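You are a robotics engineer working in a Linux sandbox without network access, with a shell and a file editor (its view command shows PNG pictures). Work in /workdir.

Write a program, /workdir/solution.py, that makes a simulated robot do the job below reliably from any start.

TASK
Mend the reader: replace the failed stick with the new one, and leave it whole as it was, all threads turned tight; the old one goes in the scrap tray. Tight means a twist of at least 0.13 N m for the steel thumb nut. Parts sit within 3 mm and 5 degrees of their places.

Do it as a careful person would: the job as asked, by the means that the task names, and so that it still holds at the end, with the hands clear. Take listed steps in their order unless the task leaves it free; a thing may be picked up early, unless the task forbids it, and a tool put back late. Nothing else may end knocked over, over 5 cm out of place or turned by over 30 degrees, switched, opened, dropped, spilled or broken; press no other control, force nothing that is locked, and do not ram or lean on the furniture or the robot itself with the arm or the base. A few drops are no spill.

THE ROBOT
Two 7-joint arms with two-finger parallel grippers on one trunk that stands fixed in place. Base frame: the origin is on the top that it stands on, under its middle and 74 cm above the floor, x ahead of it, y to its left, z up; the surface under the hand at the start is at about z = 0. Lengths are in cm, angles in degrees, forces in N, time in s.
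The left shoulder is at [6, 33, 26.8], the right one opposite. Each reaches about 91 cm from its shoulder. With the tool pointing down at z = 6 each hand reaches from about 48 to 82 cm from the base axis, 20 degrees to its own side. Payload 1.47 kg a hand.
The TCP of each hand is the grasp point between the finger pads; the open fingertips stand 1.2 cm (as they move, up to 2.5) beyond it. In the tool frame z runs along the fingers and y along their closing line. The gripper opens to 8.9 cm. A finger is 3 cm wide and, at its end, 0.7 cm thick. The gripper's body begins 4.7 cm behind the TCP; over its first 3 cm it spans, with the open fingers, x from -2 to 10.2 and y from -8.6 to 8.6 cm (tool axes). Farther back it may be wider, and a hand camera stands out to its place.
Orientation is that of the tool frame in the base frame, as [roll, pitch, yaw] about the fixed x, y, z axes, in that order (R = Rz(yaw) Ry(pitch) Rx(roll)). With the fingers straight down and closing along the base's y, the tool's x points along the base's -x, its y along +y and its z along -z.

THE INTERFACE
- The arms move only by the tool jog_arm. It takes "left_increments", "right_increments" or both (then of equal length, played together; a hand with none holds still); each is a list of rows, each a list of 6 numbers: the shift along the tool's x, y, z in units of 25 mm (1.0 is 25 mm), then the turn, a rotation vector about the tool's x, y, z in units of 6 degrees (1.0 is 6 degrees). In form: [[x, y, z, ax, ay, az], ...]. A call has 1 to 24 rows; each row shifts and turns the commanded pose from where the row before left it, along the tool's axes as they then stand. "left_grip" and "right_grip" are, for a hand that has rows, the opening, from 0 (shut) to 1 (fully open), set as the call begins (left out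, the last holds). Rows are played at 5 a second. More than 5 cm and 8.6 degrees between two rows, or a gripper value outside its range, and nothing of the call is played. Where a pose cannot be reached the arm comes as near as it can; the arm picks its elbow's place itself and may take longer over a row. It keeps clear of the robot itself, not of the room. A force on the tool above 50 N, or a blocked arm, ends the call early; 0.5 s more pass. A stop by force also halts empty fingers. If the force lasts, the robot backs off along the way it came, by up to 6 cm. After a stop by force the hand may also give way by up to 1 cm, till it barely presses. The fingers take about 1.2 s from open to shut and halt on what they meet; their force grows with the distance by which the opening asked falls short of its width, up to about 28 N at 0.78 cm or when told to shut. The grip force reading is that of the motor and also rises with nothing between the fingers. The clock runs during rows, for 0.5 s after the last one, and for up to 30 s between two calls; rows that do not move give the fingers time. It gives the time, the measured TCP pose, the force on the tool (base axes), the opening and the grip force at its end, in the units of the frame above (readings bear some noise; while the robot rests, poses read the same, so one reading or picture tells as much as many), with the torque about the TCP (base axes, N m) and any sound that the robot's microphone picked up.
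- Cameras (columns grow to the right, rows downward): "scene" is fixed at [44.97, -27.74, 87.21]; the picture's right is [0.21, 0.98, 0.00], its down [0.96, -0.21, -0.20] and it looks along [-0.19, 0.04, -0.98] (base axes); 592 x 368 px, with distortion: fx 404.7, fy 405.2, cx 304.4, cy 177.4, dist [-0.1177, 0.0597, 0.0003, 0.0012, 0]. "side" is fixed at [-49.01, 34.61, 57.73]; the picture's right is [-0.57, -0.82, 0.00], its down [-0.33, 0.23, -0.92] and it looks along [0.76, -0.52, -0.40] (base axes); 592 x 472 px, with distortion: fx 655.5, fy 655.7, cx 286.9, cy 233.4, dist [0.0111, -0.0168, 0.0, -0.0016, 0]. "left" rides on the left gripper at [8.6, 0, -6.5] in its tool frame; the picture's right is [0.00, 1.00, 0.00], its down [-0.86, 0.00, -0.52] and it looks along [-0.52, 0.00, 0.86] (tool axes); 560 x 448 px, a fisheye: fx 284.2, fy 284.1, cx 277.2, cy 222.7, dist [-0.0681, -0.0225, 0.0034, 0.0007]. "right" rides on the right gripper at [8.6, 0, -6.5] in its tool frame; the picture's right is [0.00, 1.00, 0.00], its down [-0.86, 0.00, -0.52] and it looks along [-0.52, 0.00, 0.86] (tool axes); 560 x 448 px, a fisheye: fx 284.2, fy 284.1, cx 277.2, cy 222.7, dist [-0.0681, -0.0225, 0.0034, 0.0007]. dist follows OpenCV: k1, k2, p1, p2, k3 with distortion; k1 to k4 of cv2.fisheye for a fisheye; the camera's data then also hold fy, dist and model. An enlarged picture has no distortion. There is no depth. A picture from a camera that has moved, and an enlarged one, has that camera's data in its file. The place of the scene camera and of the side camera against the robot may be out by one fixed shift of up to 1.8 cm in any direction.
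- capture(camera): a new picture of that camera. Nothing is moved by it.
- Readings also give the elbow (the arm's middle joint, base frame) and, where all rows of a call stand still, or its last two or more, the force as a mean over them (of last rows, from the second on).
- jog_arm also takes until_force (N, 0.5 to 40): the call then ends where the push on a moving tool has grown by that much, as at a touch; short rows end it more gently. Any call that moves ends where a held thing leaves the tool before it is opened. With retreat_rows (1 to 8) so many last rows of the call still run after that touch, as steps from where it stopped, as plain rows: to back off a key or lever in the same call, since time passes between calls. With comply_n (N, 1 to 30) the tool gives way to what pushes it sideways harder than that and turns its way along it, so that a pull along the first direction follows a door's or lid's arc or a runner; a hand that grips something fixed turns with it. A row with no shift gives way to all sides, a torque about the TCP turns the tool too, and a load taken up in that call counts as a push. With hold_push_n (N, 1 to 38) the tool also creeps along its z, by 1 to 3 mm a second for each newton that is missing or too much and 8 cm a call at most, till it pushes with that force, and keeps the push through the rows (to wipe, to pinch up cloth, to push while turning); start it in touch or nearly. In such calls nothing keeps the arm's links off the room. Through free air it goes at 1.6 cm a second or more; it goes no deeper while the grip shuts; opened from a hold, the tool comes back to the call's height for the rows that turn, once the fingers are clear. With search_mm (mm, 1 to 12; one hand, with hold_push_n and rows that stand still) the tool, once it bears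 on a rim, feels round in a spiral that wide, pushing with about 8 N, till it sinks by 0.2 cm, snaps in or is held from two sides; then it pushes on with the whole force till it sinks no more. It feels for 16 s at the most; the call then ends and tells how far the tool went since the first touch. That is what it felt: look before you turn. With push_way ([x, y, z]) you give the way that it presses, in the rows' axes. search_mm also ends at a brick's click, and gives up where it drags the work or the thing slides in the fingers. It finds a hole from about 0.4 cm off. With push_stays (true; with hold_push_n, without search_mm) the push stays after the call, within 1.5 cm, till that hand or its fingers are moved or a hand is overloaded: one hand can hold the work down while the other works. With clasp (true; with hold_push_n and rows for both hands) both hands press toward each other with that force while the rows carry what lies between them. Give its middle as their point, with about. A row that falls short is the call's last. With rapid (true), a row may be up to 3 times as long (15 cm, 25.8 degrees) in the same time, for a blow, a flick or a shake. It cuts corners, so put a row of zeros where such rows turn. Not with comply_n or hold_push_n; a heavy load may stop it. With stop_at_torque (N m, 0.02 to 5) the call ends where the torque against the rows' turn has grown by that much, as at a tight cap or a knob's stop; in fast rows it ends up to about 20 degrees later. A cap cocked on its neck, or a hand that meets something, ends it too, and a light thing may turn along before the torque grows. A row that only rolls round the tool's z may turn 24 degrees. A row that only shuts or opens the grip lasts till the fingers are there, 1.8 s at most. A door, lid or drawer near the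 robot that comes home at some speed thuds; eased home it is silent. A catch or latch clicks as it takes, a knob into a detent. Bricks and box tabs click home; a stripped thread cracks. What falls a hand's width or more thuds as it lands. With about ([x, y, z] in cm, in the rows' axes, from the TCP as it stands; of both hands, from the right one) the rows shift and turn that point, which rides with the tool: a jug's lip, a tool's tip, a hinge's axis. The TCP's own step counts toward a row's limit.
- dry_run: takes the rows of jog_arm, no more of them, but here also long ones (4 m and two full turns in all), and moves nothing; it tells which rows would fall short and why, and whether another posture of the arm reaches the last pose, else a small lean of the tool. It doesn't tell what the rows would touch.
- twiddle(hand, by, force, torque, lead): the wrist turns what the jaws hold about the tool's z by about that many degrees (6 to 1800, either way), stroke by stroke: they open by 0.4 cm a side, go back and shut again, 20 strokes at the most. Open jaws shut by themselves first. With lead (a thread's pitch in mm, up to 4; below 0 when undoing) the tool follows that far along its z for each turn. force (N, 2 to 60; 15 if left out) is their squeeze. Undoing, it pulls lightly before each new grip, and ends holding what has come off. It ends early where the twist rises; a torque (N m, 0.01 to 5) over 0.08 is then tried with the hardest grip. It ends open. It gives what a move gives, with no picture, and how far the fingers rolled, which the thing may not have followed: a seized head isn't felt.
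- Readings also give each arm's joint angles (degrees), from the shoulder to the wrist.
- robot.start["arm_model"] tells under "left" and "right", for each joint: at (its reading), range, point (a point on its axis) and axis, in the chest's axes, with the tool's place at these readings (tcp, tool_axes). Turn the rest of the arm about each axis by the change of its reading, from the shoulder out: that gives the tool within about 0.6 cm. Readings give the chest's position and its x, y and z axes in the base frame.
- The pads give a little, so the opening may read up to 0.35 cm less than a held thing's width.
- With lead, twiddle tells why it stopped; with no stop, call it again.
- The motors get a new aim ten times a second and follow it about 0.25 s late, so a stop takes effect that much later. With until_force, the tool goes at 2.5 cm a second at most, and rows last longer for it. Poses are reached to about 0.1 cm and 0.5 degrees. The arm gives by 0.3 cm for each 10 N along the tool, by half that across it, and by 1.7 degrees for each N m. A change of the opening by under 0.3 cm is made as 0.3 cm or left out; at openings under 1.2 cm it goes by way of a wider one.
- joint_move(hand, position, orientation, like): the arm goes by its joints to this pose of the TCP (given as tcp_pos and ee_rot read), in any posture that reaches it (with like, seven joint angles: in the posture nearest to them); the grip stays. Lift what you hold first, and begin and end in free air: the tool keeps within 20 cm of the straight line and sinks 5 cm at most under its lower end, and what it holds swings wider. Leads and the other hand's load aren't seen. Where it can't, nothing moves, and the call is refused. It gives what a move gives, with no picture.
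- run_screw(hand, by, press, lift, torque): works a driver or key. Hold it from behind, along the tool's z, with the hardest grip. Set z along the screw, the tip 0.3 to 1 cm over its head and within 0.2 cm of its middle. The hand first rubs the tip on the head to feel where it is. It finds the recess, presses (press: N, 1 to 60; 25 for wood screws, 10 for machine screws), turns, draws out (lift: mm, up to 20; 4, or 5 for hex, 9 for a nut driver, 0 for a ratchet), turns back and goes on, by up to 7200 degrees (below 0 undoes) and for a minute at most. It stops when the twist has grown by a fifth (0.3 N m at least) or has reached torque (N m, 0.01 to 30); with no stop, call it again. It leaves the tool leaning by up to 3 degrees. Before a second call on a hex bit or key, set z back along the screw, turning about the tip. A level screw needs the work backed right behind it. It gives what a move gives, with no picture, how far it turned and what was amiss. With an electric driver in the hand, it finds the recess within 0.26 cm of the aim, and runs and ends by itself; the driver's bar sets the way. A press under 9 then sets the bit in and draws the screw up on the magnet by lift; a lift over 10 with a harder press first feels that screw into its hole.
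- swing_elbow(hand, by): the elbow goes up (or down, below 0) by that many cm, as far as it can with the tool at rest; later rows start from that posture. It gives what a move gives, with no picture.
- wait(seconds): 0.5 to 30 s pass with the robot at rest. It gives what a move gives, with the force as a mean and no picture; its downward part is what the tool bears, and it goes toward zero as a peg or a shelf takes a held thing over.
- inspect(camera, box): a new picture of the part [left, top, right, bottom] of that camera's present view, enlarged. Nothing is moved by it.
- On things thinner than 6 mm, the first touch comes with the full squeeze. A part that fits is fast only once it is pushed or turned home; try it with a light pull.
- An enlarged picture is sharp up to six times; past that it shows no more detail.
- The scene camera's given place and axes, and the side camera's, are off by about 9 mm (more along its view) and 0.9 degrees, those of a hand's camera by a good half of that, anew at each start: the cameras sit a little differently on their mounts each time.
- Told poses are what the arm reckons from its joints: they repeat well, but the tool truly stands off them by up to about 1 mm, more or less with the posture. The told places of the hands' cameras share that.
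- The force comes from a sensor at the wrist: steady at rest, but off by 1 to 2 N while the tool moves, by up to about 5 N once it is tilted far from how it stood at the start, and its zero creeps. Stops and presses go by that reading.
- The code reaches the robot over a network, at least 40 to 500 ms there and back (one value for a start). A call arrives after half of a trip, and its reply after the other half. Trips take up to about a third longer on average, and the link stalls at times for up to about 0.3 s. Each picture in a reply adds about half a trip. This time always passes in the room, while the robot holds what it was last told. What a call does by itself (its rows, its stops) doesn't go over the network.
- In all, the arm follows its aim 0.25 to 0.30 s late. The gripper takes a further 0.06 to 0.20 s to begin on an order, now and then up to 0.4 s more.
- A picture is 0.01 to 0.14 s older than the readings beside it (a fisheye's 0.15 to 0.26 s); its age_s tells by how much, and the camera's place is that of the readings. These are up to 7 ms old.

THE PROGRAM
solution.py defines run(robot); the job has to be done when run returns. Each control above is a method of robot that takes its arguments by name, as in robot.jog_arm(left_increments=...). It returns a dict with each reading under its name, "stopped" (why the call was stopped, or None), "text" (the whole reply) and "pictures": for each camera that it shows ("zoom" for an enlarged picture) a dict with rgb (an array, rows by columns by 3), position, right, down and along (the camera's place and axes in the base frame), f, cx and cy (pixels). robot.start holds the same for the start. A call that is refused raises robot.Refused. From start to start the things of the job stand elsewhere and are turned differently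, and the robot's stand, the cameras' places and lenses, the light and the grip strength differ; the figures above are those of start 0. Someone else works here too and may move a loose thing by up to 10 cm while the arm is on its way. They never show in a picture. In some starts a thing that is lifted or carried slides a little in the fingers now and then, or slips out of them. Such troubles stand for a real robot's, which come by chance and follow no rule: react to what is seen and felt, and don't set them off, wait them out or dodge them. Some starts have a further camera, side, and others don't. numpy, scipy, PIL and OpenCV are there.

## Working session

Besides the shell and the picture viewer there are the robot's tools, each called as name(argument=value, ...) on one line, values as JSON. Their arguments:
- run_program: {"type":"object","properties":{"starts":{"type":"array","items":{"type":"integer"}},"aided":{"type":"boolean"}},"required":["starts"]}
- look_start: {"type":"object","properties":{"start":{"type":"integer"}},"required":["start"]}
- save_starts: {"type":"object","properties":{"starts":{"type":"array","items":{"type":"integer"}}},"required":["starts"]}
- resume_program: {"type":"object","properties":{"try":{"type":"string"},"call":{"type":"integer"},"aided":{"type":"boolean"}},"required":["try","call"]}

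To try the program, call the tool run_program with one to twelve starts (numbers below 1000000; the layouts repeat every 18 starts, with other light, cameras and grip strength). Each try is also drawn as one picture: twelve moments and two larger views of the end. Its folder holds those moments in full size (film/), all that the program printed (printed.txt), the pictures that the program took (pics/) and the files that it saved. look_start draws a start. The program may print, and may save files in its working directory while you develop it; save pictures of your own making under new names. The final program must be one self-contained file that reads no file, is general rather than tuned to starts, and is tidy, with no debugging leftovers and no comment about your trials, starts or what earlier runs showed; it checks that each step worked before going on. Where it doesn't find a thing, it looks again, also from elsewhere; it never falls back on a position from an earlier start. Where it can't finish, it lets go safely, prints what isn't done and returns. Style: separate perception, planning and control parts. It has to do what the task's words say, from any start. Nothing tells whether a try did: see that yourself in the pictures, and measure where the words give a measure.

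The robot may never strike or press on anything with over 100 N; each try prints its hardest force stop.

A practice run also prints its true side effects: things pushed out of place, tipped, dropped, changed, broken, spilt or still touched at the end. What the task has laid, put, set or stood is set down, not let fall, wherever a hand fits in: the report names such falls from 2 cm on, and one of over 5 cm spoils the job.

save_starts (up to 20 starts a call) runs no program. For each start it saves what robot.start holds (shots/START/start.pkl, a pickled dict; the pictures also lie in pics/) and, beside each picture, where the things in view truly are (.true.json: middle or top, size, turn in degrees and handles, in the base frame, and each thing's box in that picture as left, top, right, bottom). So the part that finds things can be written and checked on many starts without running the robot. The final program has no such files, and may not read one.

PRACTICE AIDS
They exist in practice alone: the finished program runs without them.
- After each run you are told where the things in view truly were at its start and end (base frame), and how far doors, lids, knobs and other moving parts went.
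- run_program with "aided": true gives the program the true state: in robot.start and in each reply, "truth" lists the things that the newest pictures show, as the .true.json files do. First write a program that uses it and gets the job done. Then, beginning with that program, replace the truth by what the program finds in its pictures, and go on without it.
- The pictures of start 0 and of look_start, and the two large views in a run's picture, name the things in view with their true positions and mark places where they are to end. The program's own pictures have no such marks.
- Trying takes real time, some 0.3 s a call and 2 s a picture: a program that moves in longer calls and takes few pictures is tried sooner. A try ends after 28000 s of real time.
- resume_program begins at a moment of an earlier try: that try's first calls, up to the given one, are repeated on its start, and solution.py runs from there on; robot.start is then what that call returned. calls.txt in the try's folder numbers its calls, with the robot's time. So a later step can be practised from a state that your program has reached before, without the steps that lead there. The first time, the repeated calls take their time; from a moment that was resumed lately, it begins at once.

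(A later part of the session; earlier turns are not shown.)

```bash
cd /workdir && cp -r src src_v57 && wc -l src/*.py && sed -n '/now righting/,$p' runs/060_start221/log.txt | cut -c1-200 | sed -n 1,140p
```

```text
   176 src/00_head.py
   287 src/10_parts.py
   250 src/20_vision.py
   244 src/25_search.py
   139 src/27_world.py
    99 src/30_arms.py
   300 src/33_planner.py
   203 src/36_grasps.py
   277 src/40_arm.py
   234 src/43_scout.py
   311 src/46_handler.py
   416 src/50_job.py
  2936 total
  79  226.3 PRINT now righting
  79  226.3 CHOOSE_VISIT ('left', np.int64(34)) cpu 6.0
  80  242.7   jog_a l 1 [0. 0. 0. 0. 0. 0.] grip=3.2 -> [38.56, -10.09, 12.07] [179.9, -0.1, -19.9] F [-0.2, 0.4, 0.6] T [-0.07, -0.03, 0.0] w 3.2   
  80  242.7 ROUTE ('left', array([ 38.53, -10.05,   7.27]), 'top 12.1 cost 0.0') cpu 0.1
  80  242.7 APPROACH (array([56.,  0., -3., 98.,  0., 81., 78.]), '0.0') cpu 0.1
  81  246.7   jog_a l 14 [ -0.05  -0.06   4.83  -0.68   0.86 -45.25] -> [38.44, -9.98, 7.28] [179.4, -0.5, 25.1] F [-0.1, 0.3, 0.5] T [-0.05, -0.01, 0.0] w 3.2   
  81  246.7 TRAVEL True cpu 0.2
  82  246.7 FALLEN new stick 3 0.98 [ 38.61 -10.16   0.7 ] yaw 25.5 lean 179.2 ERR [ 0.06  0.02 -0.1 ] yaw 0.5 tilt 90
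  82  246.7 LOCATE True cpu 2.5
  83  252.0   jog_a l 6 [ 0.01  0.09  2.07  0.17  0.01 -0.2 ] force=6 -> [38.52, -10.11, 5.27] [179.4, -0.5, 25.6] F [-0.1, 0.6, 0.6] T [-0.11, -0.02, 0.0] w 3.2   
  84  254.6   jog_a l 8 [-0.01  0.01  2.42 -0.02 -0.    0.04] force=5 -> [38.53, -10.07, 2.81] [179.4, -0.5, 25.6] F [-0.1, 0.5, 0.6] T [-0.08, -0.02, 0.0] w 3.2   
  84  254.6 COME_DOWN True cpu 0.0
  85  256.4   jog_a l 1 [0. 0. 0. 0. 0. 0.] grip=1.2 -> [38.54, -10.08, 2.82] [179.3, -0.5, 25.6] F [-0.3, 0.2, 0.6] T [-0.06, -0.05, 0.0] w 2.21   
  85  256.4 CLOSE_ON True cpu 0.0
  86  259.3   jog_a l 10 [ 0.01 -0.01 -2.21 -0.03  0.   -0.06] force=9 -> [38.55, -10.14, 5.05] [179.3, -0.5, 25.6] F [0.0, 0.3, 0.3] T [-0.05, 0.0, 0.0] w 2.21   
  86  259.3 ROUTE ('left', array([ 28.04, -14.72,   5.91]), 'top 6.4 cost 0.0') cpu 0.1
  86  259.3 APPROACH (array([ 65.,   0.,  -0.,  98.,  -0.,  81., -75.]), '0.0') cpu 0.1
  87  265.8   jog_a l 24 [ -4.18   4.77  -1.32  -0.19  -1.16 101.08] -> [32.17, -13.28, 6.42] [179.7, -0.3, -75.5] F [-0.4, 0.3, 0.3] T [-0.05, -0.05, 0.0] w 2.21 q [ 75  25 -16 114  10  42 -22]  
  88  270.2   jog_a l 17 [ 2.43  3.47  0.46  0.16 -0.35 64.33] -> [28.09, -14.74, 5.93] [-180.0, -0.2, -139.8] F [-0.2, 0.2, 0.4] T [-0.03, -0.02, 0.0] w 2.21 q [ 67  24  -2 115   1  41 -76]  
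  88  270.2 TRAVEL True cpu 0.2
  89  270.2 REFIT new stick on left True rating 0.97 moved [-0.02  0.02 -0.02  0.07 -0.17 -0.08] ERR [ 0.09  0.05 -0.07] yaw 0.3 tilt 90
  90  274.0   jog_a l 8 [-0.   -0.    2.54 -0.09  0.09  0.08] force=5 -> [28.05, -14.77, 3.42] [-179.9, -0.1, -139.8] F [-0.2, 0.1, 0.3] T [-0.02, -0.02, 0.01] w 2.21   
  91  277.1   jog_a l 15 [-0.01  0.01  1.31 -0.05  0.02  0.03] force=3.5 -> [28.05, -14.81, 2.85] [-180.0, -0.2, -139.8] F [0.0, 0.0, 0.9] T [-0.03, 0.03, 0.0] w 2.21   STOP stopped in row 11 (left ha
  92  278.6   wait ([-0.1, 0.2, 0.9], [-0.04, 0.02, 0.0]) ([0.0, 0.2, 0.2], [-0.03, 0.01, 0.0]) 
  92  278.6 SET_DOWN True cpu 0.0
  93  279.9   jog_a l 1 [0. 0. 0. 0. 0. 0.] grip=3.2 -> [28.06, -14.8, 2.84] [-180.0, -0.2, -139.8] F [0.0, 0.2, 0.6] T [-0.03, -0.01, 0.0] w 3.2   
  94  281.7   jog_a l 4 [ 0.02 -0.   -4.5   0.    0.    0.  ] -> [28.02, -14.76, 7.33] [-180.0, -0.2, -139.8] F [-0.3, 0.1, 0.5] T [-0.03, -0.04, 0.0] w 3.2   
  95  283.7   jog_a l 5 [ 0.02  0.04 -5.66  0.    0.    0.  ] -> [28.01, -14.74, 12.96] [-179.9, -0.2, -139.8] F [0.0, 0.3, 0.3] T [-0.06, 0.0, 0.0] w 3.2 q [ 67  17  -2 112   1  51 -75]  
  95  283.7 CHOOSE_VISIT ('left', np.int64(5)) cpu 0.1
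  95  283.7 ROUTE ('left', array([ 28.03, -14.73,  16.  ]), 'top 16.0 cost 0.0') cpu 0.1
  95  283.7 APPROACH (array([ 66.,   0.,  -1.,  98.,   0.,  81., -70.]), '0.0') cpu 0.1
  96  286.1   jog_a l 6 [-0.02  0.   -3.01 -0.02 -0.2  -4.8 ] -> [28.04, -14.79, 16.0] [-180.0, 0.1, -135.0] F [-0.2, 0.2, 0.4] T [-0.05, -0.04, -0.01] w 3.2   
  96  286.1 TRAVEL True cpu 0.2
  97  286.1 SEARCH_FALLEN new stick [ 28.03 -14.73] 7 [([28.2, -14.7, 0.4], 90)]
  98  286.1 FALLEN new stick 1 0.47 [ 28.13 -14.72  -0.19] yaw -139.8 lean 2.9 ERR [ 0.13  0.15 -0.18] yaw 0.2 tilt 90
  98  286.1 FALLEN new stick 1 0.47 [ 28.13 -14.72  -0.19] yaw -139.7 lean 2.8 ERR [ 0.13  0.15 -0.17] yaw 0.3 tilt 90
  98  286.1 FALLEN new stick 1 1.00 [ 28.04 -14.79   0.51] yaw -139.7 lean 178.8 ERR [ 0.05  0.09 -0.29] yaw 0.3 tilt 90
  99  286.1 FALLEN new stick 1 0.45 [ 28.15 -14.71  -0.23] yaw -139.8 lean 3.1 ERR [ 0.14  0.16 -0.22] yaw 0.2 tilt 90
  99  286.1 FALLEN new stick 1 0.41 [ 28.15 -14.71  -0.24] yaw -139.8 lean 3.2 ERR [ 0.14  0.16 -0.23] yaw 0.2 tilt 90
  99  286.1 FALLEN new stick 1 1.00 [ 28.05 -14.79   0.48] yaw -139.8 lean 178.8 ERR [ 0.06  0.1  -0.32] yaw 0.2 tilt 90
 102  286.1 FALLEN new stick 1 0.99 [ 28.04 -14.79   0.49] yaw -139.7 lean 178.8 ERR [ 0.05  0.1  -0.31] yaw 0.3 tilt 90
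 102  286.1 FALLEN new stick 1 0.47 [ 28.14 -14.72  -0.2 ] yaw -139.8 lean 2.9 ERR [ 0.13  0.15 -0.19] yaw 0.2 tilt 90
 102  286.1 FALLEN new stick 1 0.99 [ 28.04 -14.79   0.5 ] yaw -139.7 lean 178.7 ERR [ 0.05  0.1  -0.3 ] yaw 0.3 tilt 90
 102  286.1 CHOOSE_VISIT ('left', np.int64(0)) cpu 0.0
 102  286.1 ROUTE ('left', array([ 28.04, -14.79,  12.  ]), 'top 16.0 cost 0.0') cpu 0.1
 102  286.1 APPROACH (array([65.,  0., -0., 98., -0., 81.,  0.]), '0.0') cpu 0.0
 103  315.2   jog_a l 17 [  0.04  -0.03   4.    -0.06   0.03 -70.  ] -> [28.02, -14.74, 12.03] [-179.9, 0.1, -65.1] F [-0.1, 0.4, 0.8] T [-0.06, -0.02, -0.01] w 3.2   
 103  315.2 TRAVEL True cpu 0.1
 104  315.2 FALLEN new stick 2 0.98 [ 27.97 -14.84   0.75] yaw -139.5 lean 178.7 ERR [-0.01  0.03 -0.06] yaw 0.5 tilt 90
 104  315.2 FALLEN new stick 2 0.54 [ 27.96 -14.87  -0.01] yaw -139.6 lean 0.7 ERR [-0.03  0.02 -0.01] yaw 0.4 tilt 90
 104  315.2 FALLEN new stick 2 0.54 [ 27.96 -14.87  -0.02] yaw -139.6 lean 0.8 ERR [-0.03  0.02 -0.02] yaw 0.4 tilt 90
 104  315.2 FIND_FALLEN new stick cpu 26.7
 104  315.2 CONFIRM False cpu 26.7
 104  315.2 MOVE_PART False cpu 37.8
 104  315.2 CHOOSE_VISIT ('left', np.int64(67)) cpu 5.8
 105  329.3   jog_a l 1 [0. 0. 0. 0. 0. 0.] grip=3.2 -> [28.02, -14.74, 12.03] [-179.9, 0.1, -65.1] F [-0.3, 0.3, 0.7] T [-0.04, -0.04, -0.01] w 3.2   
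 105  329.3 ROUTE ('left', array([ 29.05, -13.89,   7.3 ]), 'top 12.0 cost 0.2') cpu 0.1
 105  329.3 APPROACH (array([ 67.,   0.,  -4.,  98.,   0.,  81., -77.]), '0.2') cpu 0.0
 106  335.0   jog_a l 23 [ -2.91  -0.75   3.49 -34.2   59.81  62.28] -> [29.05, -13.81, 7.29] [-178.8, -59.0, -140.4] F [-0.4, 0.6, 0.2] T [-0.05, -0.03, 0.09] w 3.2 q [  32   33   12  113   62   63 -
 106  335.0 TRAVEL True cpu 0.2
 107  335.0 FALLEN new stick 3 0.99 [ 27.99 -14.82   0.7 ] yaw -139.9 lean 179.5 ERR [ 0.01  0.05 -0.1 ] yaw 0.1 tilt 90
 107  335.0 LOCATE True cpu 1.9
 108  339.7   jog_a l 6 [-1.8   0.01  1.12 -0.49 -0.92  0.01] force=6 -> [29.01, -13.87, 5.13] [-178.7, -58.3, -140.9] F [-0.4, 0.4, 0.2] T [-0.03, -0.04, 0.07] w 3.2   
 109  342.1   jog_a l 7 [-2.03 -0.01  1.26 -0.05 -0.06 -0.02] force=5 -> [29.02, -13.9, 2.77] [-178.7, -58.3, -141.0] F [-0.2, 0.3, 0.3] T [-0.03, -0.03, 0.06] w 3.2   
 109  342.1 COME_DOWN True cpu 0.0
 110  343.8   jog_a l 1 [0. 0. 0. 0. 0. 0.] grip=1.2 -> [29.02, -13.9, 2.78] [-179.3, -57.9, -140.4] F [-0.4, 0.5, 0.4] T [-0.02, -0.04, 0.06] w 2.21   
 110  343.8 CLOSE_ON True cpu 0.0
 111  346.8   jog_a l 10 [ 1.88 -0.   -1.16 -0.03 -0.18 -0.15] force=9 -> [29.03, -13.94, 4.99] [-179.3, -57.9, -140.4] F [-0.3, 0.5, -0.2] T [-0.05, -0.02, 0.07] w 2.21   
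 111  346.8 ROUTE ('left', array([39.07, -9.89,  7.57]), 'top 9.1 cost 0.1') cpu 0.1
 111  346.8 APPROACH (array([  47.,    0.,    5.,   98.,   -0.,   81., -102.]), '0.1') cpu 0.1
 112  352.4   jog_a l 24 [  -4.56   -2.11   -2.38   -1.89 -103.02   13.11] -> [38.67, -10.13, 9.1] [-179.9, 40.7, -154.2] F [0.1, 0.1, 0.2] T [-0.03, 0.02, 0.01] w 1.22 q [ 83  28 -19 111 -42  52 -58]
 113  354.1   wait ([-0.1, 0.0, 0.3], [-0.04, -0.01, 0.0]) ([0.3, 0.1, 0.0], [0.0, 0.05, 0.0]) 
 114  355.9   jog_a l 1 [0. 0. 0. 0. 0. 0.] grip=3.2 -> [38.69, -10.13, 9.1] [180.0, 40.7, -154.3] F [0.0, 0.1, 0.3] T [-0.04, -0.01, 0.0] w 3.2   
 114  355.9 FAIL in travel the new stick slipped out of the fingers
 114  355.9 FAIL in move_part the new stick slipped out of the fingers
 114  355.9 PRINT Trouble: the new stick slipped out of the fingers; looking for it.
 115  357.6   jog_a l 4 [-2.55 -0.01 -2.95 -0.02  0.    0.05] -> [38.66, -10.15, 13.02] [-179.9, 40.7, -154.3] F [0.0, 0.1, 0.5] T [-0.05, 0.03, 0.0] w 3.2 q [ 83  24 -18 110 -41  56 -62]  
 115  357.6 CHOOSE_VISIT ('left', np.int64(5)) cpu 0.1
 115  357.6 ROUTE ('left', array([40.73, -9.15, 16.  ]), 'top 16.0 cost 0.0') cpu 0.1
 115  357.6 APPROACH (array([ 51.,   0.,  -0.,  98.,  -0.,  81., -84.]), '0.0') cpu 0.1
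 116  361.6   jog_a l 14 [ -3.16  -0.34  -1.86  -6.6   40.68 -17.76] -> [40.69, -9.13, 16.03] [179.9, 0.3, -135.2] F [0.0, 0.2, 0.5] T [-0.04, 0.01, 0.0] w 3.2 q [ 61  18 -11 105   4  57 -87]  
 116  361.6 TRAVEL True cpu 0.2
 117  361.6 SEARCH_FALLEN new stick [40.73 -9.15] 8 [([42.8, -7.9, 0.4], 90)]
 118  361.6 FALLEN new stick 1 0.42 [42.45 -8.25  1.03] yaw -151.5 lean 6.2 ERR [-0.06 -0.23  1.01] yaw 0.5 tilt 90
 120  361.6 FALLEN new stick 1 0.41 [42.45 -8.26  1.04] yaw -151.4 lean 6.2 ERR [-0.07 -0.25  1.02] yaw 0.6 tilt 90
 121  361.6 CHOOSE_VISIT ('left', np.int64(5)) cpu 0.1
 121  361.6 ROUTE ('left', array([46.73, -9.15, 16.  ]), 'top 16.0 cost 0.0') cpu 0.1
 121  361.6 APPROACH (array([ 45.,   0.,   1.,  98.,  -0.,  81., -89.]), '0.0') cpu 0.0
 122  384.4   jog_a l 7 [-4.26 -4.24  0.02  0.03  0.09 -0.06] -> [46.72, -9.09, 15.98] [-179.8, -0.1, -134.8] F [-0.4, 0.0, 0.6] T [-0.02, -0.05, 0.0] w 3.2 q [ 55  26 -11  94   6  60 -92]  
 122  384.4 TRAVEL True cpu 0.1
 123  384.4 SEARCH_FALLEN new stick [46.73 -9.15] 7 [([42.8, -7.9, 0.4], 90)]
 124  384.4 FALLEN new stick 1 0.55 [42.58 -7.9   0.26] yaw -151.8 lean 18.6 ERR [0.09 0.02 0.23] yaw 0.2 tilt 90
 124  384.4 FALLEN new stick 1 0.48 [42.61 -7.97  0.39] yaw -151.9 lean 15.3 ERR [ 0.11 -0.03  0.38] yaw 0.1 tilt 90
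 124  384.4 FALLEN new stick 1 0.99 [42.6  -7.92  0.57] yaw -152.1 lean 178.6 ERR [ 0.05  0.1  -0.23] yaw -0.1 tilt 90
 125  384.4 FALLEN new stick 1 0.54 [42.6  -7.94  0.33] yaw -151.7 lean 16.3 ERR [ 0.11 -0.01  0.31] yaw 0.3 tilt 90
 125  384.4 FALLEN new stick 1 0.55 [42.59 -7.92  0.27] yaw -151.7 lean 16.8 ERR [0.1  0.01 0.25] yaw 0.3 tilt 90
 125  384.4 FALLEN new stick 1 0.98 [42.6  -7.91  0.54] yaw -152.1 lean 178.7 ERR [ 0.06  0.11 -0.25] yaw -0.1 tilt 90
 126  384.4 FALLEN new stick 1 0.51 [42.64 -8.05  0.47] yaw -151.7 lean 11.2 ERR [ 0.13 -0.08  0.46] yaw 0.3 tilt 90
 126  384.4 FALLEN new stick 1 0.51 [42.61 -7.97  0.36] yaw -151.7 lean 15.0 ERR [ 0.11 -0.03  0.35] yaw 0.3 tilt 90
 126  384.4 FALLEN new stick 1 0.98 [42.6  -7.92  0.56] yaw -152.1 lean 178.6 ERR [ 0.05  0.11 -0.24] yaw -0.1 tilt 90
 127  384.4 CHOOSE_VISIT ('left', np.int64(0)) cpu 0.0
 127  384.4 ROUTE ('left', array([42.6 , -7.92, 12.  ]), 'top 16.0 cost 0.0') cpu 0.1
 127  384.4 APPROACH (array([ 51.,   0.,  -3.,  98.,   0.,  81., -17.]), '0.0') cpu 0.1
 128  410.8   jog_a l 17 [ -0.24   4.03   3.99   0.    -0.15 -70.14] -> [42.63, -7.93, 12.04] [-180.0, -0.1, -64.9] F [-0.1, 0.2, 0.7] T [-0.05, -0.02, 0.0] w 3.2 q [ 70  24 -24 107  12  52 -25]  
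 128  410.8 TRAVEL True cpu 0.2
 129  410.8 FALLEN new stick 2 0.96 [42.6  -7.93  0.56] yaw -151.7 lean 179.4 ERR [ 0.04  0.1  -0.25] yaw 0.3 tilt 90
 129  410.8 FALLEN new stick 2 0.50 [42.64 -8.03  0.31] yaw -151.6 lean 8.3 ERR [ 0.12 -0.05  0.3 ] yaw 0.4 tilt 90
 129  410.8 FALLEN new stick 2 0.44 [42.64 -7.9  -0.27] yaw -152.2 lean 0.8 ERR [ 0.08  0.13 -0.27] yaw -0.2 tilt 90
 129  410.8 FIND_FALLEN new stick cpu 42.1
 129  410.8 CHOOSE_VISIT ('left', np.int64(31)) cpu 4.9
 130  424.5   jog_a l 1 [0. 0. 0. 0. 0. 0.] grip=3.2 -> [42.61, -7.92, 12.02] [-180.0, -0.1, -64.9] F [-0.2, 0.0, 0.8] T [-0.02, -0.02, 0.0] w 3.2   
 130  424.5 ROUTE ('left', array([42.6 , -7.91,  7.16]), 'top 12.0 cost 0.0') cpu 0.1
 130  424.5 APPROACH (array([  47.,    0.,    1.,   98.,   -0.,   81., -104.]), '0.0') cpu 0.1
 131  430.3   jog_a l 23 [-0.03  0.02  4.86  0.01  0.7  86.89] -> [42.62, -7.91, 7.22] [-179.9, -0.5, -151.5] F [-0.5, 0.2, 0.6] T [-0.04, -0.08, -0.01] w 3.2   
 131  430.3 TRAVEL True cpu 0.2
 132  430.3 FALLEN new stick 3 0.90 [42.62 -7.99  0.7 ] yaw -151.9 lean 179.8 ERR [ 0.06  0.05 -0.1 ] yaw 0.1 tilt 90
 132  430.3 LOCATE True cpu 2.3
 133  435.2   jog_a l 5 [ 0.02 -0.08  1.98 -0.49 -0.38  0.23] force=6 -> [42.62, -8.04, 5.25] [179.7, -0.2, -152.0] F [-0.3, 0.0, 0.7] T [0.0, -0.05, 0.01] w 3.2   
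 134  437.8   jog_a l 8 [-0.01  0.01  2.41  0.04 -0.04 -0.03] force=5 -> [42.67, -8.02, 2.86] [179.7, -0.2, -152.0] F [-0.2, 0.1, 0.6] T [-0.03, -0.03, 0.01] w 3.2   
 134  437.8 COME_DOWN True cpu 0.0
 135  439.5   jog_a l 1 [0. 0. 0. 0. 0. 0.] grip=1.2 -> [42.64, -8.02, 2.85] [180.0, 0.2, -152.0] F [-0.3, 0.2, 1.3] T [0.0, -0.02, 0.0] w 2.21   
 135  439.5 CLOSE_ON True cpu 0.0
 136  442.6   jog_a l 10 [ 0.   -0.01 -2.22  0.15 -0.22  0.05] force=9 -> [42.61, -8.03, 5.07] [180.0, 0.2, -152.0] F [-0.1, 0.0, 0.3] T [-0.01, -0.02, 0.0] w 2.18   
 136  442.6 ROUTE ('left', array([ 22.03, -19.23,   5.94]), 'top 6.3 cost 0.6') cpu 0.1
 136  442.6 APPROACH (array([74.,  0., -1., 98.,  0., 81., 98.]), '0.0') cpu 0.0
 137  448.9   jog_a l 24 [   8.18    8.55   -1.32   -0.42   -0.04 -108.28] -> [30.62, -15.93, 6.37] [179.9, -0.1, -43.5] F [-0.4, 0.4, 0.5] T [-0.06, -0.08, 0.0] w 2.18 q [ 86  29 -24 109  17  45   8]
 138  453.3   jog_a l 17 [ -7.12   4.58   0.44  -0.31  -0.03 -68.91] -> [22.02, -19.25, 6.0] [179.9, 0.4, 25.3] F [-0.3, -0.1, 0.4] T [0.02, -0.04, 0.0] w 2.18 q [106  33 -36 109  27  47  80]  
 138  453.3 TRAVEL True cpu 0.2
 139  453.3 REFIT new stick on left True rating 0.99 moved [-0.03  0.02  0.25 -0.11  0.19 -0.11] ERR [ 0.05 -0.01 -0.11] yaw 0.4 tilt 90
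 140  455.9   jog_a l 2 [ 0.03 -0.03 -0.04  0.22 -0.16  0.19] -> [22.01, -19.26, 6.02] [179.9, 0.4, 25.3] F [-0.3, -0.1, 0.4] T [0.01, -0.04, 0.0] w 2.18   
 141  458.4   jog_a l 7 [ 0.04 -0.01  2.31  0.06 -0.02  0.07] force=5 -> [22.04, -19.22, 3.73] [-180.0, 0.4, 24.8] F [-0.6, 0.2, 0.3] T [-0.03, -0.09, 0.0] w 2.18   
 142  461.2   jog_a l 15 [ 0.02 -0.    1.31  0.03 -0.02 -0.08] force=3.5 -> [22.1, -19.19, 3.11] [-180.0, 0.3, 24.8] F [-0.5, 0.1, 1.4] T [0.0, -0.08, 0.02] w 2.18   STOP stopped in row 10 (left hand)
 143  462.8   wait ([-0.5, 0.2, 1.3], [0.01, -0.07, 0.02]) ([0.0, 0.1, 0.0], [0.01, 0.01, 0.0]) 
 143  462.8 SET_DOWN True cpu 0.0
 144  464.4   jog_a l 1 [0. 0. 0. 0. 0. 0.] grip=3.2 -> [22.1, -19.19, 3.1] [180.0, 0.3, 25.3] F [-0.3, 0.1, 0.8] T [-0.03, -0.04, 0.0] w 3.23   
 145  466.5   jog_a l 5 [-0.02 -0.   -4.5   0.    0.    0.  ] -> [22.08, -19.22, 7.63] [180.0, 0.3, 25.3] F [-0.3, 0.1, 0.6] T [-0.03, -0.05, 0.01] w 3.23   
 146  468.6   jog_a l 5 [-0.05  0.01 -5.39 -0.    0.   -0.24] -> [22.13, -19.23, 12.98] [180.0, 0.3, 25.3] F [-0.3, -0.1, 0.5] T [0.0, -0.04, 0.0] w 3.23 q [107  26 -39 106  20  55  85]  
 146  468.6 CHOOSE_VISIT ('left', np.int64(1)) cpu 0.1
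 146  468.6 ROUTE ('left', array([ 22.03, -19.23,  16.  ]), 'top 16.0 cost 0.1') cpu 0.1
 146  468.6 APPROACH (array([ 73.,   0.,   0.,  98.,  -0.,  81., 118.]), '0.0') cpu 0.1
```

```bash
cd /workdir && cat src/46_handler.py
```

```text
class Handler(Scout):
    """Takes parts, carries them and sets them down."""

    HOVER, LOAD_HOVER = 4.5, 3.0    # how far over its work a hand stops to look, empty and with a load
    TRIES = ((0, 0), (0, 0.1), (0, -0.1), (0.12, 0), (-0.12, 0))

    def __init__(self, robot):
        super().__init__(robot)
        self.half_turns = collections.Counter()     # how often running each part was laid down unrighted

    def goals(self, places, grasp):
        """The tool poses that put a part, held like this, in each place, and their costs."""
        tools = np.array([self.world.at(place) for place in places]) @ grasp
        drops = [0.4 if place.parent in NUTS else 0.05 if place.parent else 1.15 for place in places]
        return tools, [place.cost for place in places] + table_costs(tools, drops)

    def ways_to_hold(self, name):
        """The grasps of a part where it is: (spin of the part, grasp, cost)."""
        world = self.world
        if name in self.fallen:
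            return fallen_grasps(name, world.pose(name), world.solids(without=[name]), self.planner.random)
        free_yaw = not SHAPES[name].repeat and world.root(name) != "reader"
        return [(turn(z=yaw), *grasp) for yaw in range(0, 360, 30 if free_yaw else 360) for grasp in grasps_of(name)]

    def reach_for(self, name, places=(), swing=0.0, place_swing=0.0):
        """Brings an open hand over a part and measures it; gives the arm and the grasp.

        places: where the part may have to go next.
        """
        world = self.world
        for _ in range(5):
            options = self.ways_to_hold(name)
            hand, index, fold = self.planner.choose_pick(
                [world.pose(name) @ spin @ grasp for spin, grasp, _ in options], swing=swing,
                goals=[self.goals(places, grasp) for _, grasp, _ in options if places], goal_swing=place_swing,
                extra=np.array([cost for _, _, cost in options]))
            spin, grasp, _ = options[index]
            world.put(name, world.offset(name) @ spin, world.parent(name))
            arm, tool = self.use(hand), world.pose(name) @ grasp
            arm.grip(GRASPS[name].opening)
            focus = world.pose(name) if world.root(name) == "reader" else None
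            with self.planner.folded(fold):
                arrived = self.travel(arm, raised(tool, self.HOVER), tool, swing)
            if arrived and self.locate(arm, name, focus):
                return arm, grasp
        raise Unreachable(f"no hand gets over the {name}")

    def come_down(self, arm, tool, way=UP):
        """Brings the fingers round a part, from that side; tells whether they got there freely."""
        above = shift(*2.4 * unit(way - way @ tool[:3, 1] * tool[:3, 1])) @ tool
        if not arm.feel(above, 6, 0.5) and arm.is_at(above):
            arm.settle(above)
            arm.zero_force()
            if arm.is_at(tool, 0.12 if arm.feel(tool, 5, 0.4) else 0.25):
                return True
        arm.dead_ends.append(tool)
        return False

    def close_on(self, arm, grasp):
        """Shuts the fingers hard; tells whether they hold something of the grasp's width."""
        arm.grip(grasp.width - 1)
        return abs(arm.opening - grasp.width) < 0.25

    def attach(self, arm, name, tool):
        """Notes that the fingers shut on the part at this tool pose, which centred and squared it."""
        held = inverse(tool) @ self.world.pose(name)
        square = turn(y=np.degrees(np.arctan2(held[0, 2], held[2, 2]))) @ turn(z=0 if held[1, 1] > 0 else 180)
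        self.world.put(name, shift(held[0, 3], 0, held[2, 3]) @ square, arm.name)

    def release(self, arm, place):
        name, topples = arm.load, place.parent is None and lean_of(place.offset) < 85
        self.world.put(name, levelled(place.offset) if topples else place.offset, place.parent)
        self.fallen.pop(name, None)
        self.half_turns[name] = 0 if place.parent or topples else self.half_turns[name] + 1
        arm.grip(GRASPS[name].opening)
        arm.rise(self.HOVER)

    def lift(self, arm, name):
        """Lifts what the fingers have shut on; puts it back and tells so if the reader comes along."""
        tool, parent, offset = arm.pose, self.world.parent(name), self.world.offset(name)
        self.attach(arm, name, tool)
        arm.feel(raised(tool, 2.2), 9, 0.25)
        if arm.push[2] > -4:
            return True
        arm.feel(tool, 8, 0.3)
        self.world.put(name, offset, parent)
        return False

    def take(self, name, places, place_swing=0.0):
        """Picks a part up; gives the arm that has it."""
        catches = misses = 0
        for _ in range(4):
            arm, grasp = self.reach_for(name, places, place_swing=place_swing)
            is_down = self.come_down(arm, self.world.pose(name) @ grasp)
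            gripped = is_down and self.close_on(arm, GRASPS[name])
            if gripped and self.lift(arm, name):
                return arm
            arm.grip(GRASPS[name].opening)
            arm.rise(self.HOVER)
            catches, misses = catches + gripped, misses + (is_down and not gripped)
            if catches == 2:
                raise Failure(f"the {name} is caught")
            if misses == 2 and self.world.root(name) != "reader":
                raise Dropped(f"the fingers missed the {name}")
        raise Unreachable(f"the {name} could not be picked up")

    def beside(self, arm, tool):
        """A tool pose to one side of this one, from which the camera sees past a long load."""
        offsets = np.array(list(itertools.product((0, -5, 5), (-7, 7))))
        sides = [self.planner.cleared(arm.name, lifted(tool @ shift(*offset), tool[2, 3])) for offset in offsets]
        return sides[self.planner.choose_goal(arm.name, sides, np.abs(offsets[:, 0]) / 3)]

    def carry_to(self, arm, places, swing=0.0):
        """Carries the load over one of its places, measures both and gives that place."""
        world, name = self.world, arm.load
        for _ in range(5):
            tools, costs = self.goals(places, inverse(world.offset(name)))
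            index = self.planner.choose_goal(arm.name, tools, costs, swing)
            place, hover = places[index], raised(tools[index], self.LOAD_HOVER)
            hides_place = place.parent and SHAPES[name].radius > 6
            focus = world.at(place) if place.parent == "reader" and not hides_place else None
            arrived = self.travel(arm, self.beside(arm, hover) if hides_place else hover, tools[index], swing)
            if arrived and (place.parent is None or self.locate(arm, place.parent, focus)):
                self.check_load(arm)
                hover = raised(self.tool_for(arm, world.at(place)), self.LOAD_HOVER)
                if not hides_place or self.follow(arm, self.planner.route(arm.name, hover, hover)[0]):
                    return place
        raise Unreachable(f"the hand does not get over the place for the {name}")

    def check_load(self, arm):
        """Measures how the load sits in the fingers, in which it may have slid or swung."""
        wider = [(STILL, (0.4, 0.08, 0.3, 0, 5, 0), 1.03), (STILL, (1.2, 0, 0.8, 0, 18, 0), 1.13)]
        if SHAPES[arm.load].repeat:     # its many like edges can lead one wide search astray
            wider += [((x, 0, 0, 0, pitch, 0), (0.4, 0.08, 0.4, 0, 6, 0), 1.13)
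                      for x in (-0.5, 0.5) for pitch in (-14, 0, 14)]
        if not self.refit(arm, arm.load, (0.12, 0.06, 0.1, 0, 2, 0), *wider):
            self.shed(arm)

    def shed(self, arm):
        """Lowers a load, however it hangs in the fingers, until the bare table bears it, and lets it go."""
        name, spots = arm.load, self.parking.places(arm.load)
        places = [Place(None, spot.offset @ rest, spot.cost) for spot in spots for rest in RESTS[name]]
        tools, costs = self.goals(places, inverse(self.world.offset(name)))
        index = self.planner.choose_goal(arm.name, tools, costs)
        arm.rise(0.6 * SHAPES[name].radius)
        if not self.travel(arm, lifted(tools[index], arm.pose[2, 3]), tools[index]):
            raise Unreachable(f"the hand does not get over a place for the {name}")
        arm.feel(raised(tools[index], -0.8), 6, 0.3)
        self.release(arm, places[index])
        raise Dropped(f"the {name} had to be put down as it hung in the fingers")

    def tool_for(self, arm, pose):
        return pose @ inverse(self.world.offset(arm.load))

    def height_over(self, arm, pose):
        return self.world.pose(arm.load)[2, 3] - pose[2, 3]

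    def set_down(self, arm, pose):
        """Lowers the load to this pose, or until the fingers touch just short of it; tells whether it went."""
        droop = -carry(self.tool_for(arm, pose), finger_points(arm.opening))[:, 2].min()
        pose = raised(pose, max(droop, 0))
        tool = self.tool_for(arm, pose)
        arm.settle(raised(tool, self.height_over(arm, pose)))
        touched = arm.feel(raised(tool, 0.5), 5, 0.4) or arm.feel(raised(tool, -0.8), 3.5, 0.1)
        return touched and self.height_over(arm, pose) < 0.35 + 0.05 * SHAPES[arm.load].radius

    def thread_on(self, arm, pose, depth):
        """Starts the load on studs or in a hole that it meets so far above this pose."""
        for x, y in self.TRIES:
            tool = self.tool_for(arm, pose @ shift(x, y))
            arm.move(raised(tool, self.height_over(arm, pose)), raised(tool, depth + 0.35), pace=1.5)
            arm.settle(raised(tool, depth + 0.35))
            arm.zero_force()
            for wiggled in (False, True):
                if wiggled:
                    arm.wiggle()
                arm.feel(raised(arm.aim, depth - 0.5 - self.height_over(arm, pose)), 4.5, 0.09)
                if self.height_over(arm, pose) < depth - 0.3:
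                    return True
            arm.rise(0.5)
        return False

    def slide_on(self, arm, pose, depth):
        """Starts the load like that and lowers it all the way; tells whether it is down."""
        if not self.thread_on(arm, pose, depth):
            return False
        arm.feel(raised(arm.aim, -self.height_over(arm, pose) - 0.1), 7, 0.12)
        return self.height_over(arm, pose) < 0.18

    def put_aside(self, arm, pose):
        """Lowers the load to one of its refuges; tells whether it went."""
        if arm.load != "plug" or lean_of(pose) > 45:
            return self.set_down(arm, pose)
        self.slide_on(arm, pose, PIN_LENGTH)
        return self.height_over(arm, pose) < PIN_LENGTH - 0.3

    def refuges(self, name):
        """Where a part can wait.  The plug can't stand on its pin, so it is stood in the bore of a nut."""
        if name == "plug":
            places = [Place(nut, flat(0, 0, NUT_HEIGHT, yaw)) for nut in NUTS for yaw in range(0, 360, 45)]
        else:
            places = self.parking.places(name)
        if name not in self.fallen or name not in RIGHTINGS:
            return places
        leans = {way * lean: cost for lean, cost in RIGHTINGS[name].topples.items() for way in (-1, 1)}
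        if name in NUTS and self.world.parent(name) in HANDS:   # one held upside down is put down as it is
            leans[180] = 4
        places += [Place(None, place.offset @ aslant(name, lean), place.cost + cost)
                   for place in places[:25] for lean, cost in leans.items()]
        return places + self.halfway_places(name)

    def halfway_places(self, name):
        """Where a part that this grasp can't right is laid so that the next one, a steep one, can."""
        spots = [place.offset for place in self.parking.places(name, 40)]
        steep = shift(-1.3 - 0.6 * SHAPES[name].radius, 0, 2.6) @ pointing_down(0, -60)
        costs = self.planner.ease_of([spot @ steep for spot in spots])
        costs = (costs - costs.min()) / 2 + 4 * min(self.half_turns[name], 2)
        return [Place(None, spots[k] @ aslant(name, -lean) @ turn(z=spin), costs[k] + cost)
                for k in np.argsort(costs)[:12] for lean, cost in RIGHTINGS[name].halfway.items() for spin in (0, 180)]

    def drag(self, name):
        """Draws a loose part that no hand can take out into the open, with shut fingers on its top."""
        self.map_round(name)
        world, planner, pose = self.world, self.planner, self.world.pose(name)
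        top = [*carry(pose, (0, 0, SHAPES[name].face / 2))[:2], carry(pose, SHAPES[name].corners())[:, 2].max()]
        options = top_presses(top, (15, 30), world.solids(without=[name]))
        if not options:
            raise Failure(f"the fingers can't get at the {name} at all")
        tools, _, extra = map(np.array, zip(*options))
        shifts, costs = self.parking.drags(name)
        costs += np.min([planner.ease_of(shifts @ shift(*top[:2], 3) @ pointing_down(yaw_of(pose) + azimuth))
                         for azimuth in (0, 180)], 0)
        hand, index = planner.choose_visit(tools, goals=[(shifts @ tool, costs) for tool in tools], extra=extra)
        arm = self.use(hand)
        arm.grip(2.5)
        if self.travel(arm, raised(tools[index], self.HOVER), tools[index]) and self.locate(arm, name):
            tool = shift(*place_of(world.pose(name)) - place_of(pose)) @ tools[index]
            way = shifts[planner.choose_goal(hand, shifts @ tool, costs)]
            arm.grip(0)
            if not arm.feel(raised(tool, 0.8), 6, 0.5) and arm.feel(raised(tool, -0.5), 3, 0.1):
                arm.glide([way @ arm.aim], 0.4, hold_push_n=5, push_way=(-UP @ tool[:3, :3]).tolist())
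                world.move(name, way @ world.pose(name))
            arm.rise(self.HOVER)
            arm.grip(GRASPS[name].opening)
            self.find_fallen(name)

    def move_part(self, name, places, lower, swing=0.0):
        """One try to put a part, which a hand may have already, in one of its places."""
        arm = self.arms.get(self.world.parent(name)) or self.take(name, places, swing)
        place = self.carry_to(arm, places, swing)
        if lower(arm, self.world.at(place)):
            self.release(arm, place)
            return self.confirm(arm, name)
        arm.rise(2.5)
        if place.parent is None:
            self.floor.block(carry(place.offset, SHAPES[name].corners()))
        return False

    def transfer(self, name, places=None, lower=None, swing=0.0):
        """Puts a part in one of its places, or aside if none is given.

        A part that fell, that no hand brings there in one go or that won't go in twice is first put aside,
        and one that can't even be put aside is first shed or dragged.
        lower: brings an arm's load down to a pose and tells whether it went.
        """
        detour, stuck, misses = False, False, 0
        for _ in range(12):
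            aside = places is None or detour or name in self.fallen
            try:
                if stuck:
                    stuck = detour = False
                    if self.world.parent(name) in HANDS:
                        self.shed(self.arms[self.world.parent(name)])
                    self.drag(name)
                elif aside:
                    detour = not self.move_part(name, self.refuges(name), self.put_aside)
                    if places is None and not detour:
                        return
                elif self.move_part(name, places, lower, swing):
                    return
                else:
                    misses += 1
                    detour = misses % 2 == 0
            except Dropped as drop:
                print(f"Trouble: {drop}; looking for it.")
                self.find_fallen(name)
            except Unreachable as trouble:
                print(f"Trouble: {trouble}; trying another way.")
                detour, stuck = True, aside and self.world.parent(name) in (None, *HANDS)
        raise Failure(f"the {name} does not go into its place")

    def confirm(self, arm, name):
        """Looks whether a part that was let go stands in its place; if not, it counts as fallen."""
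        world = self.world
        place = Place(world.parent(name), world.offset(name))
        if place.parent in ("reader", "tray"):
            self.locate(arm, name, world.pose(name) if place.parent == "reader" else None)
        limits = (0.35, 4) if place.parent == "reader" else (1.0, 8)
        spans = (0.5, 0.3, 0.2, 0, 2, 0) if "stick" in name else (0.5, 0.5, 0, 0, 0, 3 * bool(SHAPES[name].repeat))
        upright = lean_of(world.pose(name)) < 45
        if not (upright and self.refit(arm, name, spans) and near(name, world.at(place), world.pose(name), *limits)):
            self.find_fallen(name)
            if not (upright and near(name, world.at(place), world.pose(name), *limits)):
                return False
            self.fallen.pop(name, None)
            world.put(name, inverse(world.at(Place(place.parent, UPRIGHT))) @ world.pose(name), place.parent)
        if place.parent and SHAPES[name].repeat < 360:      # it is centred by its bore or pin
            world.put(name, place.offset, place.parent)
        return True
```

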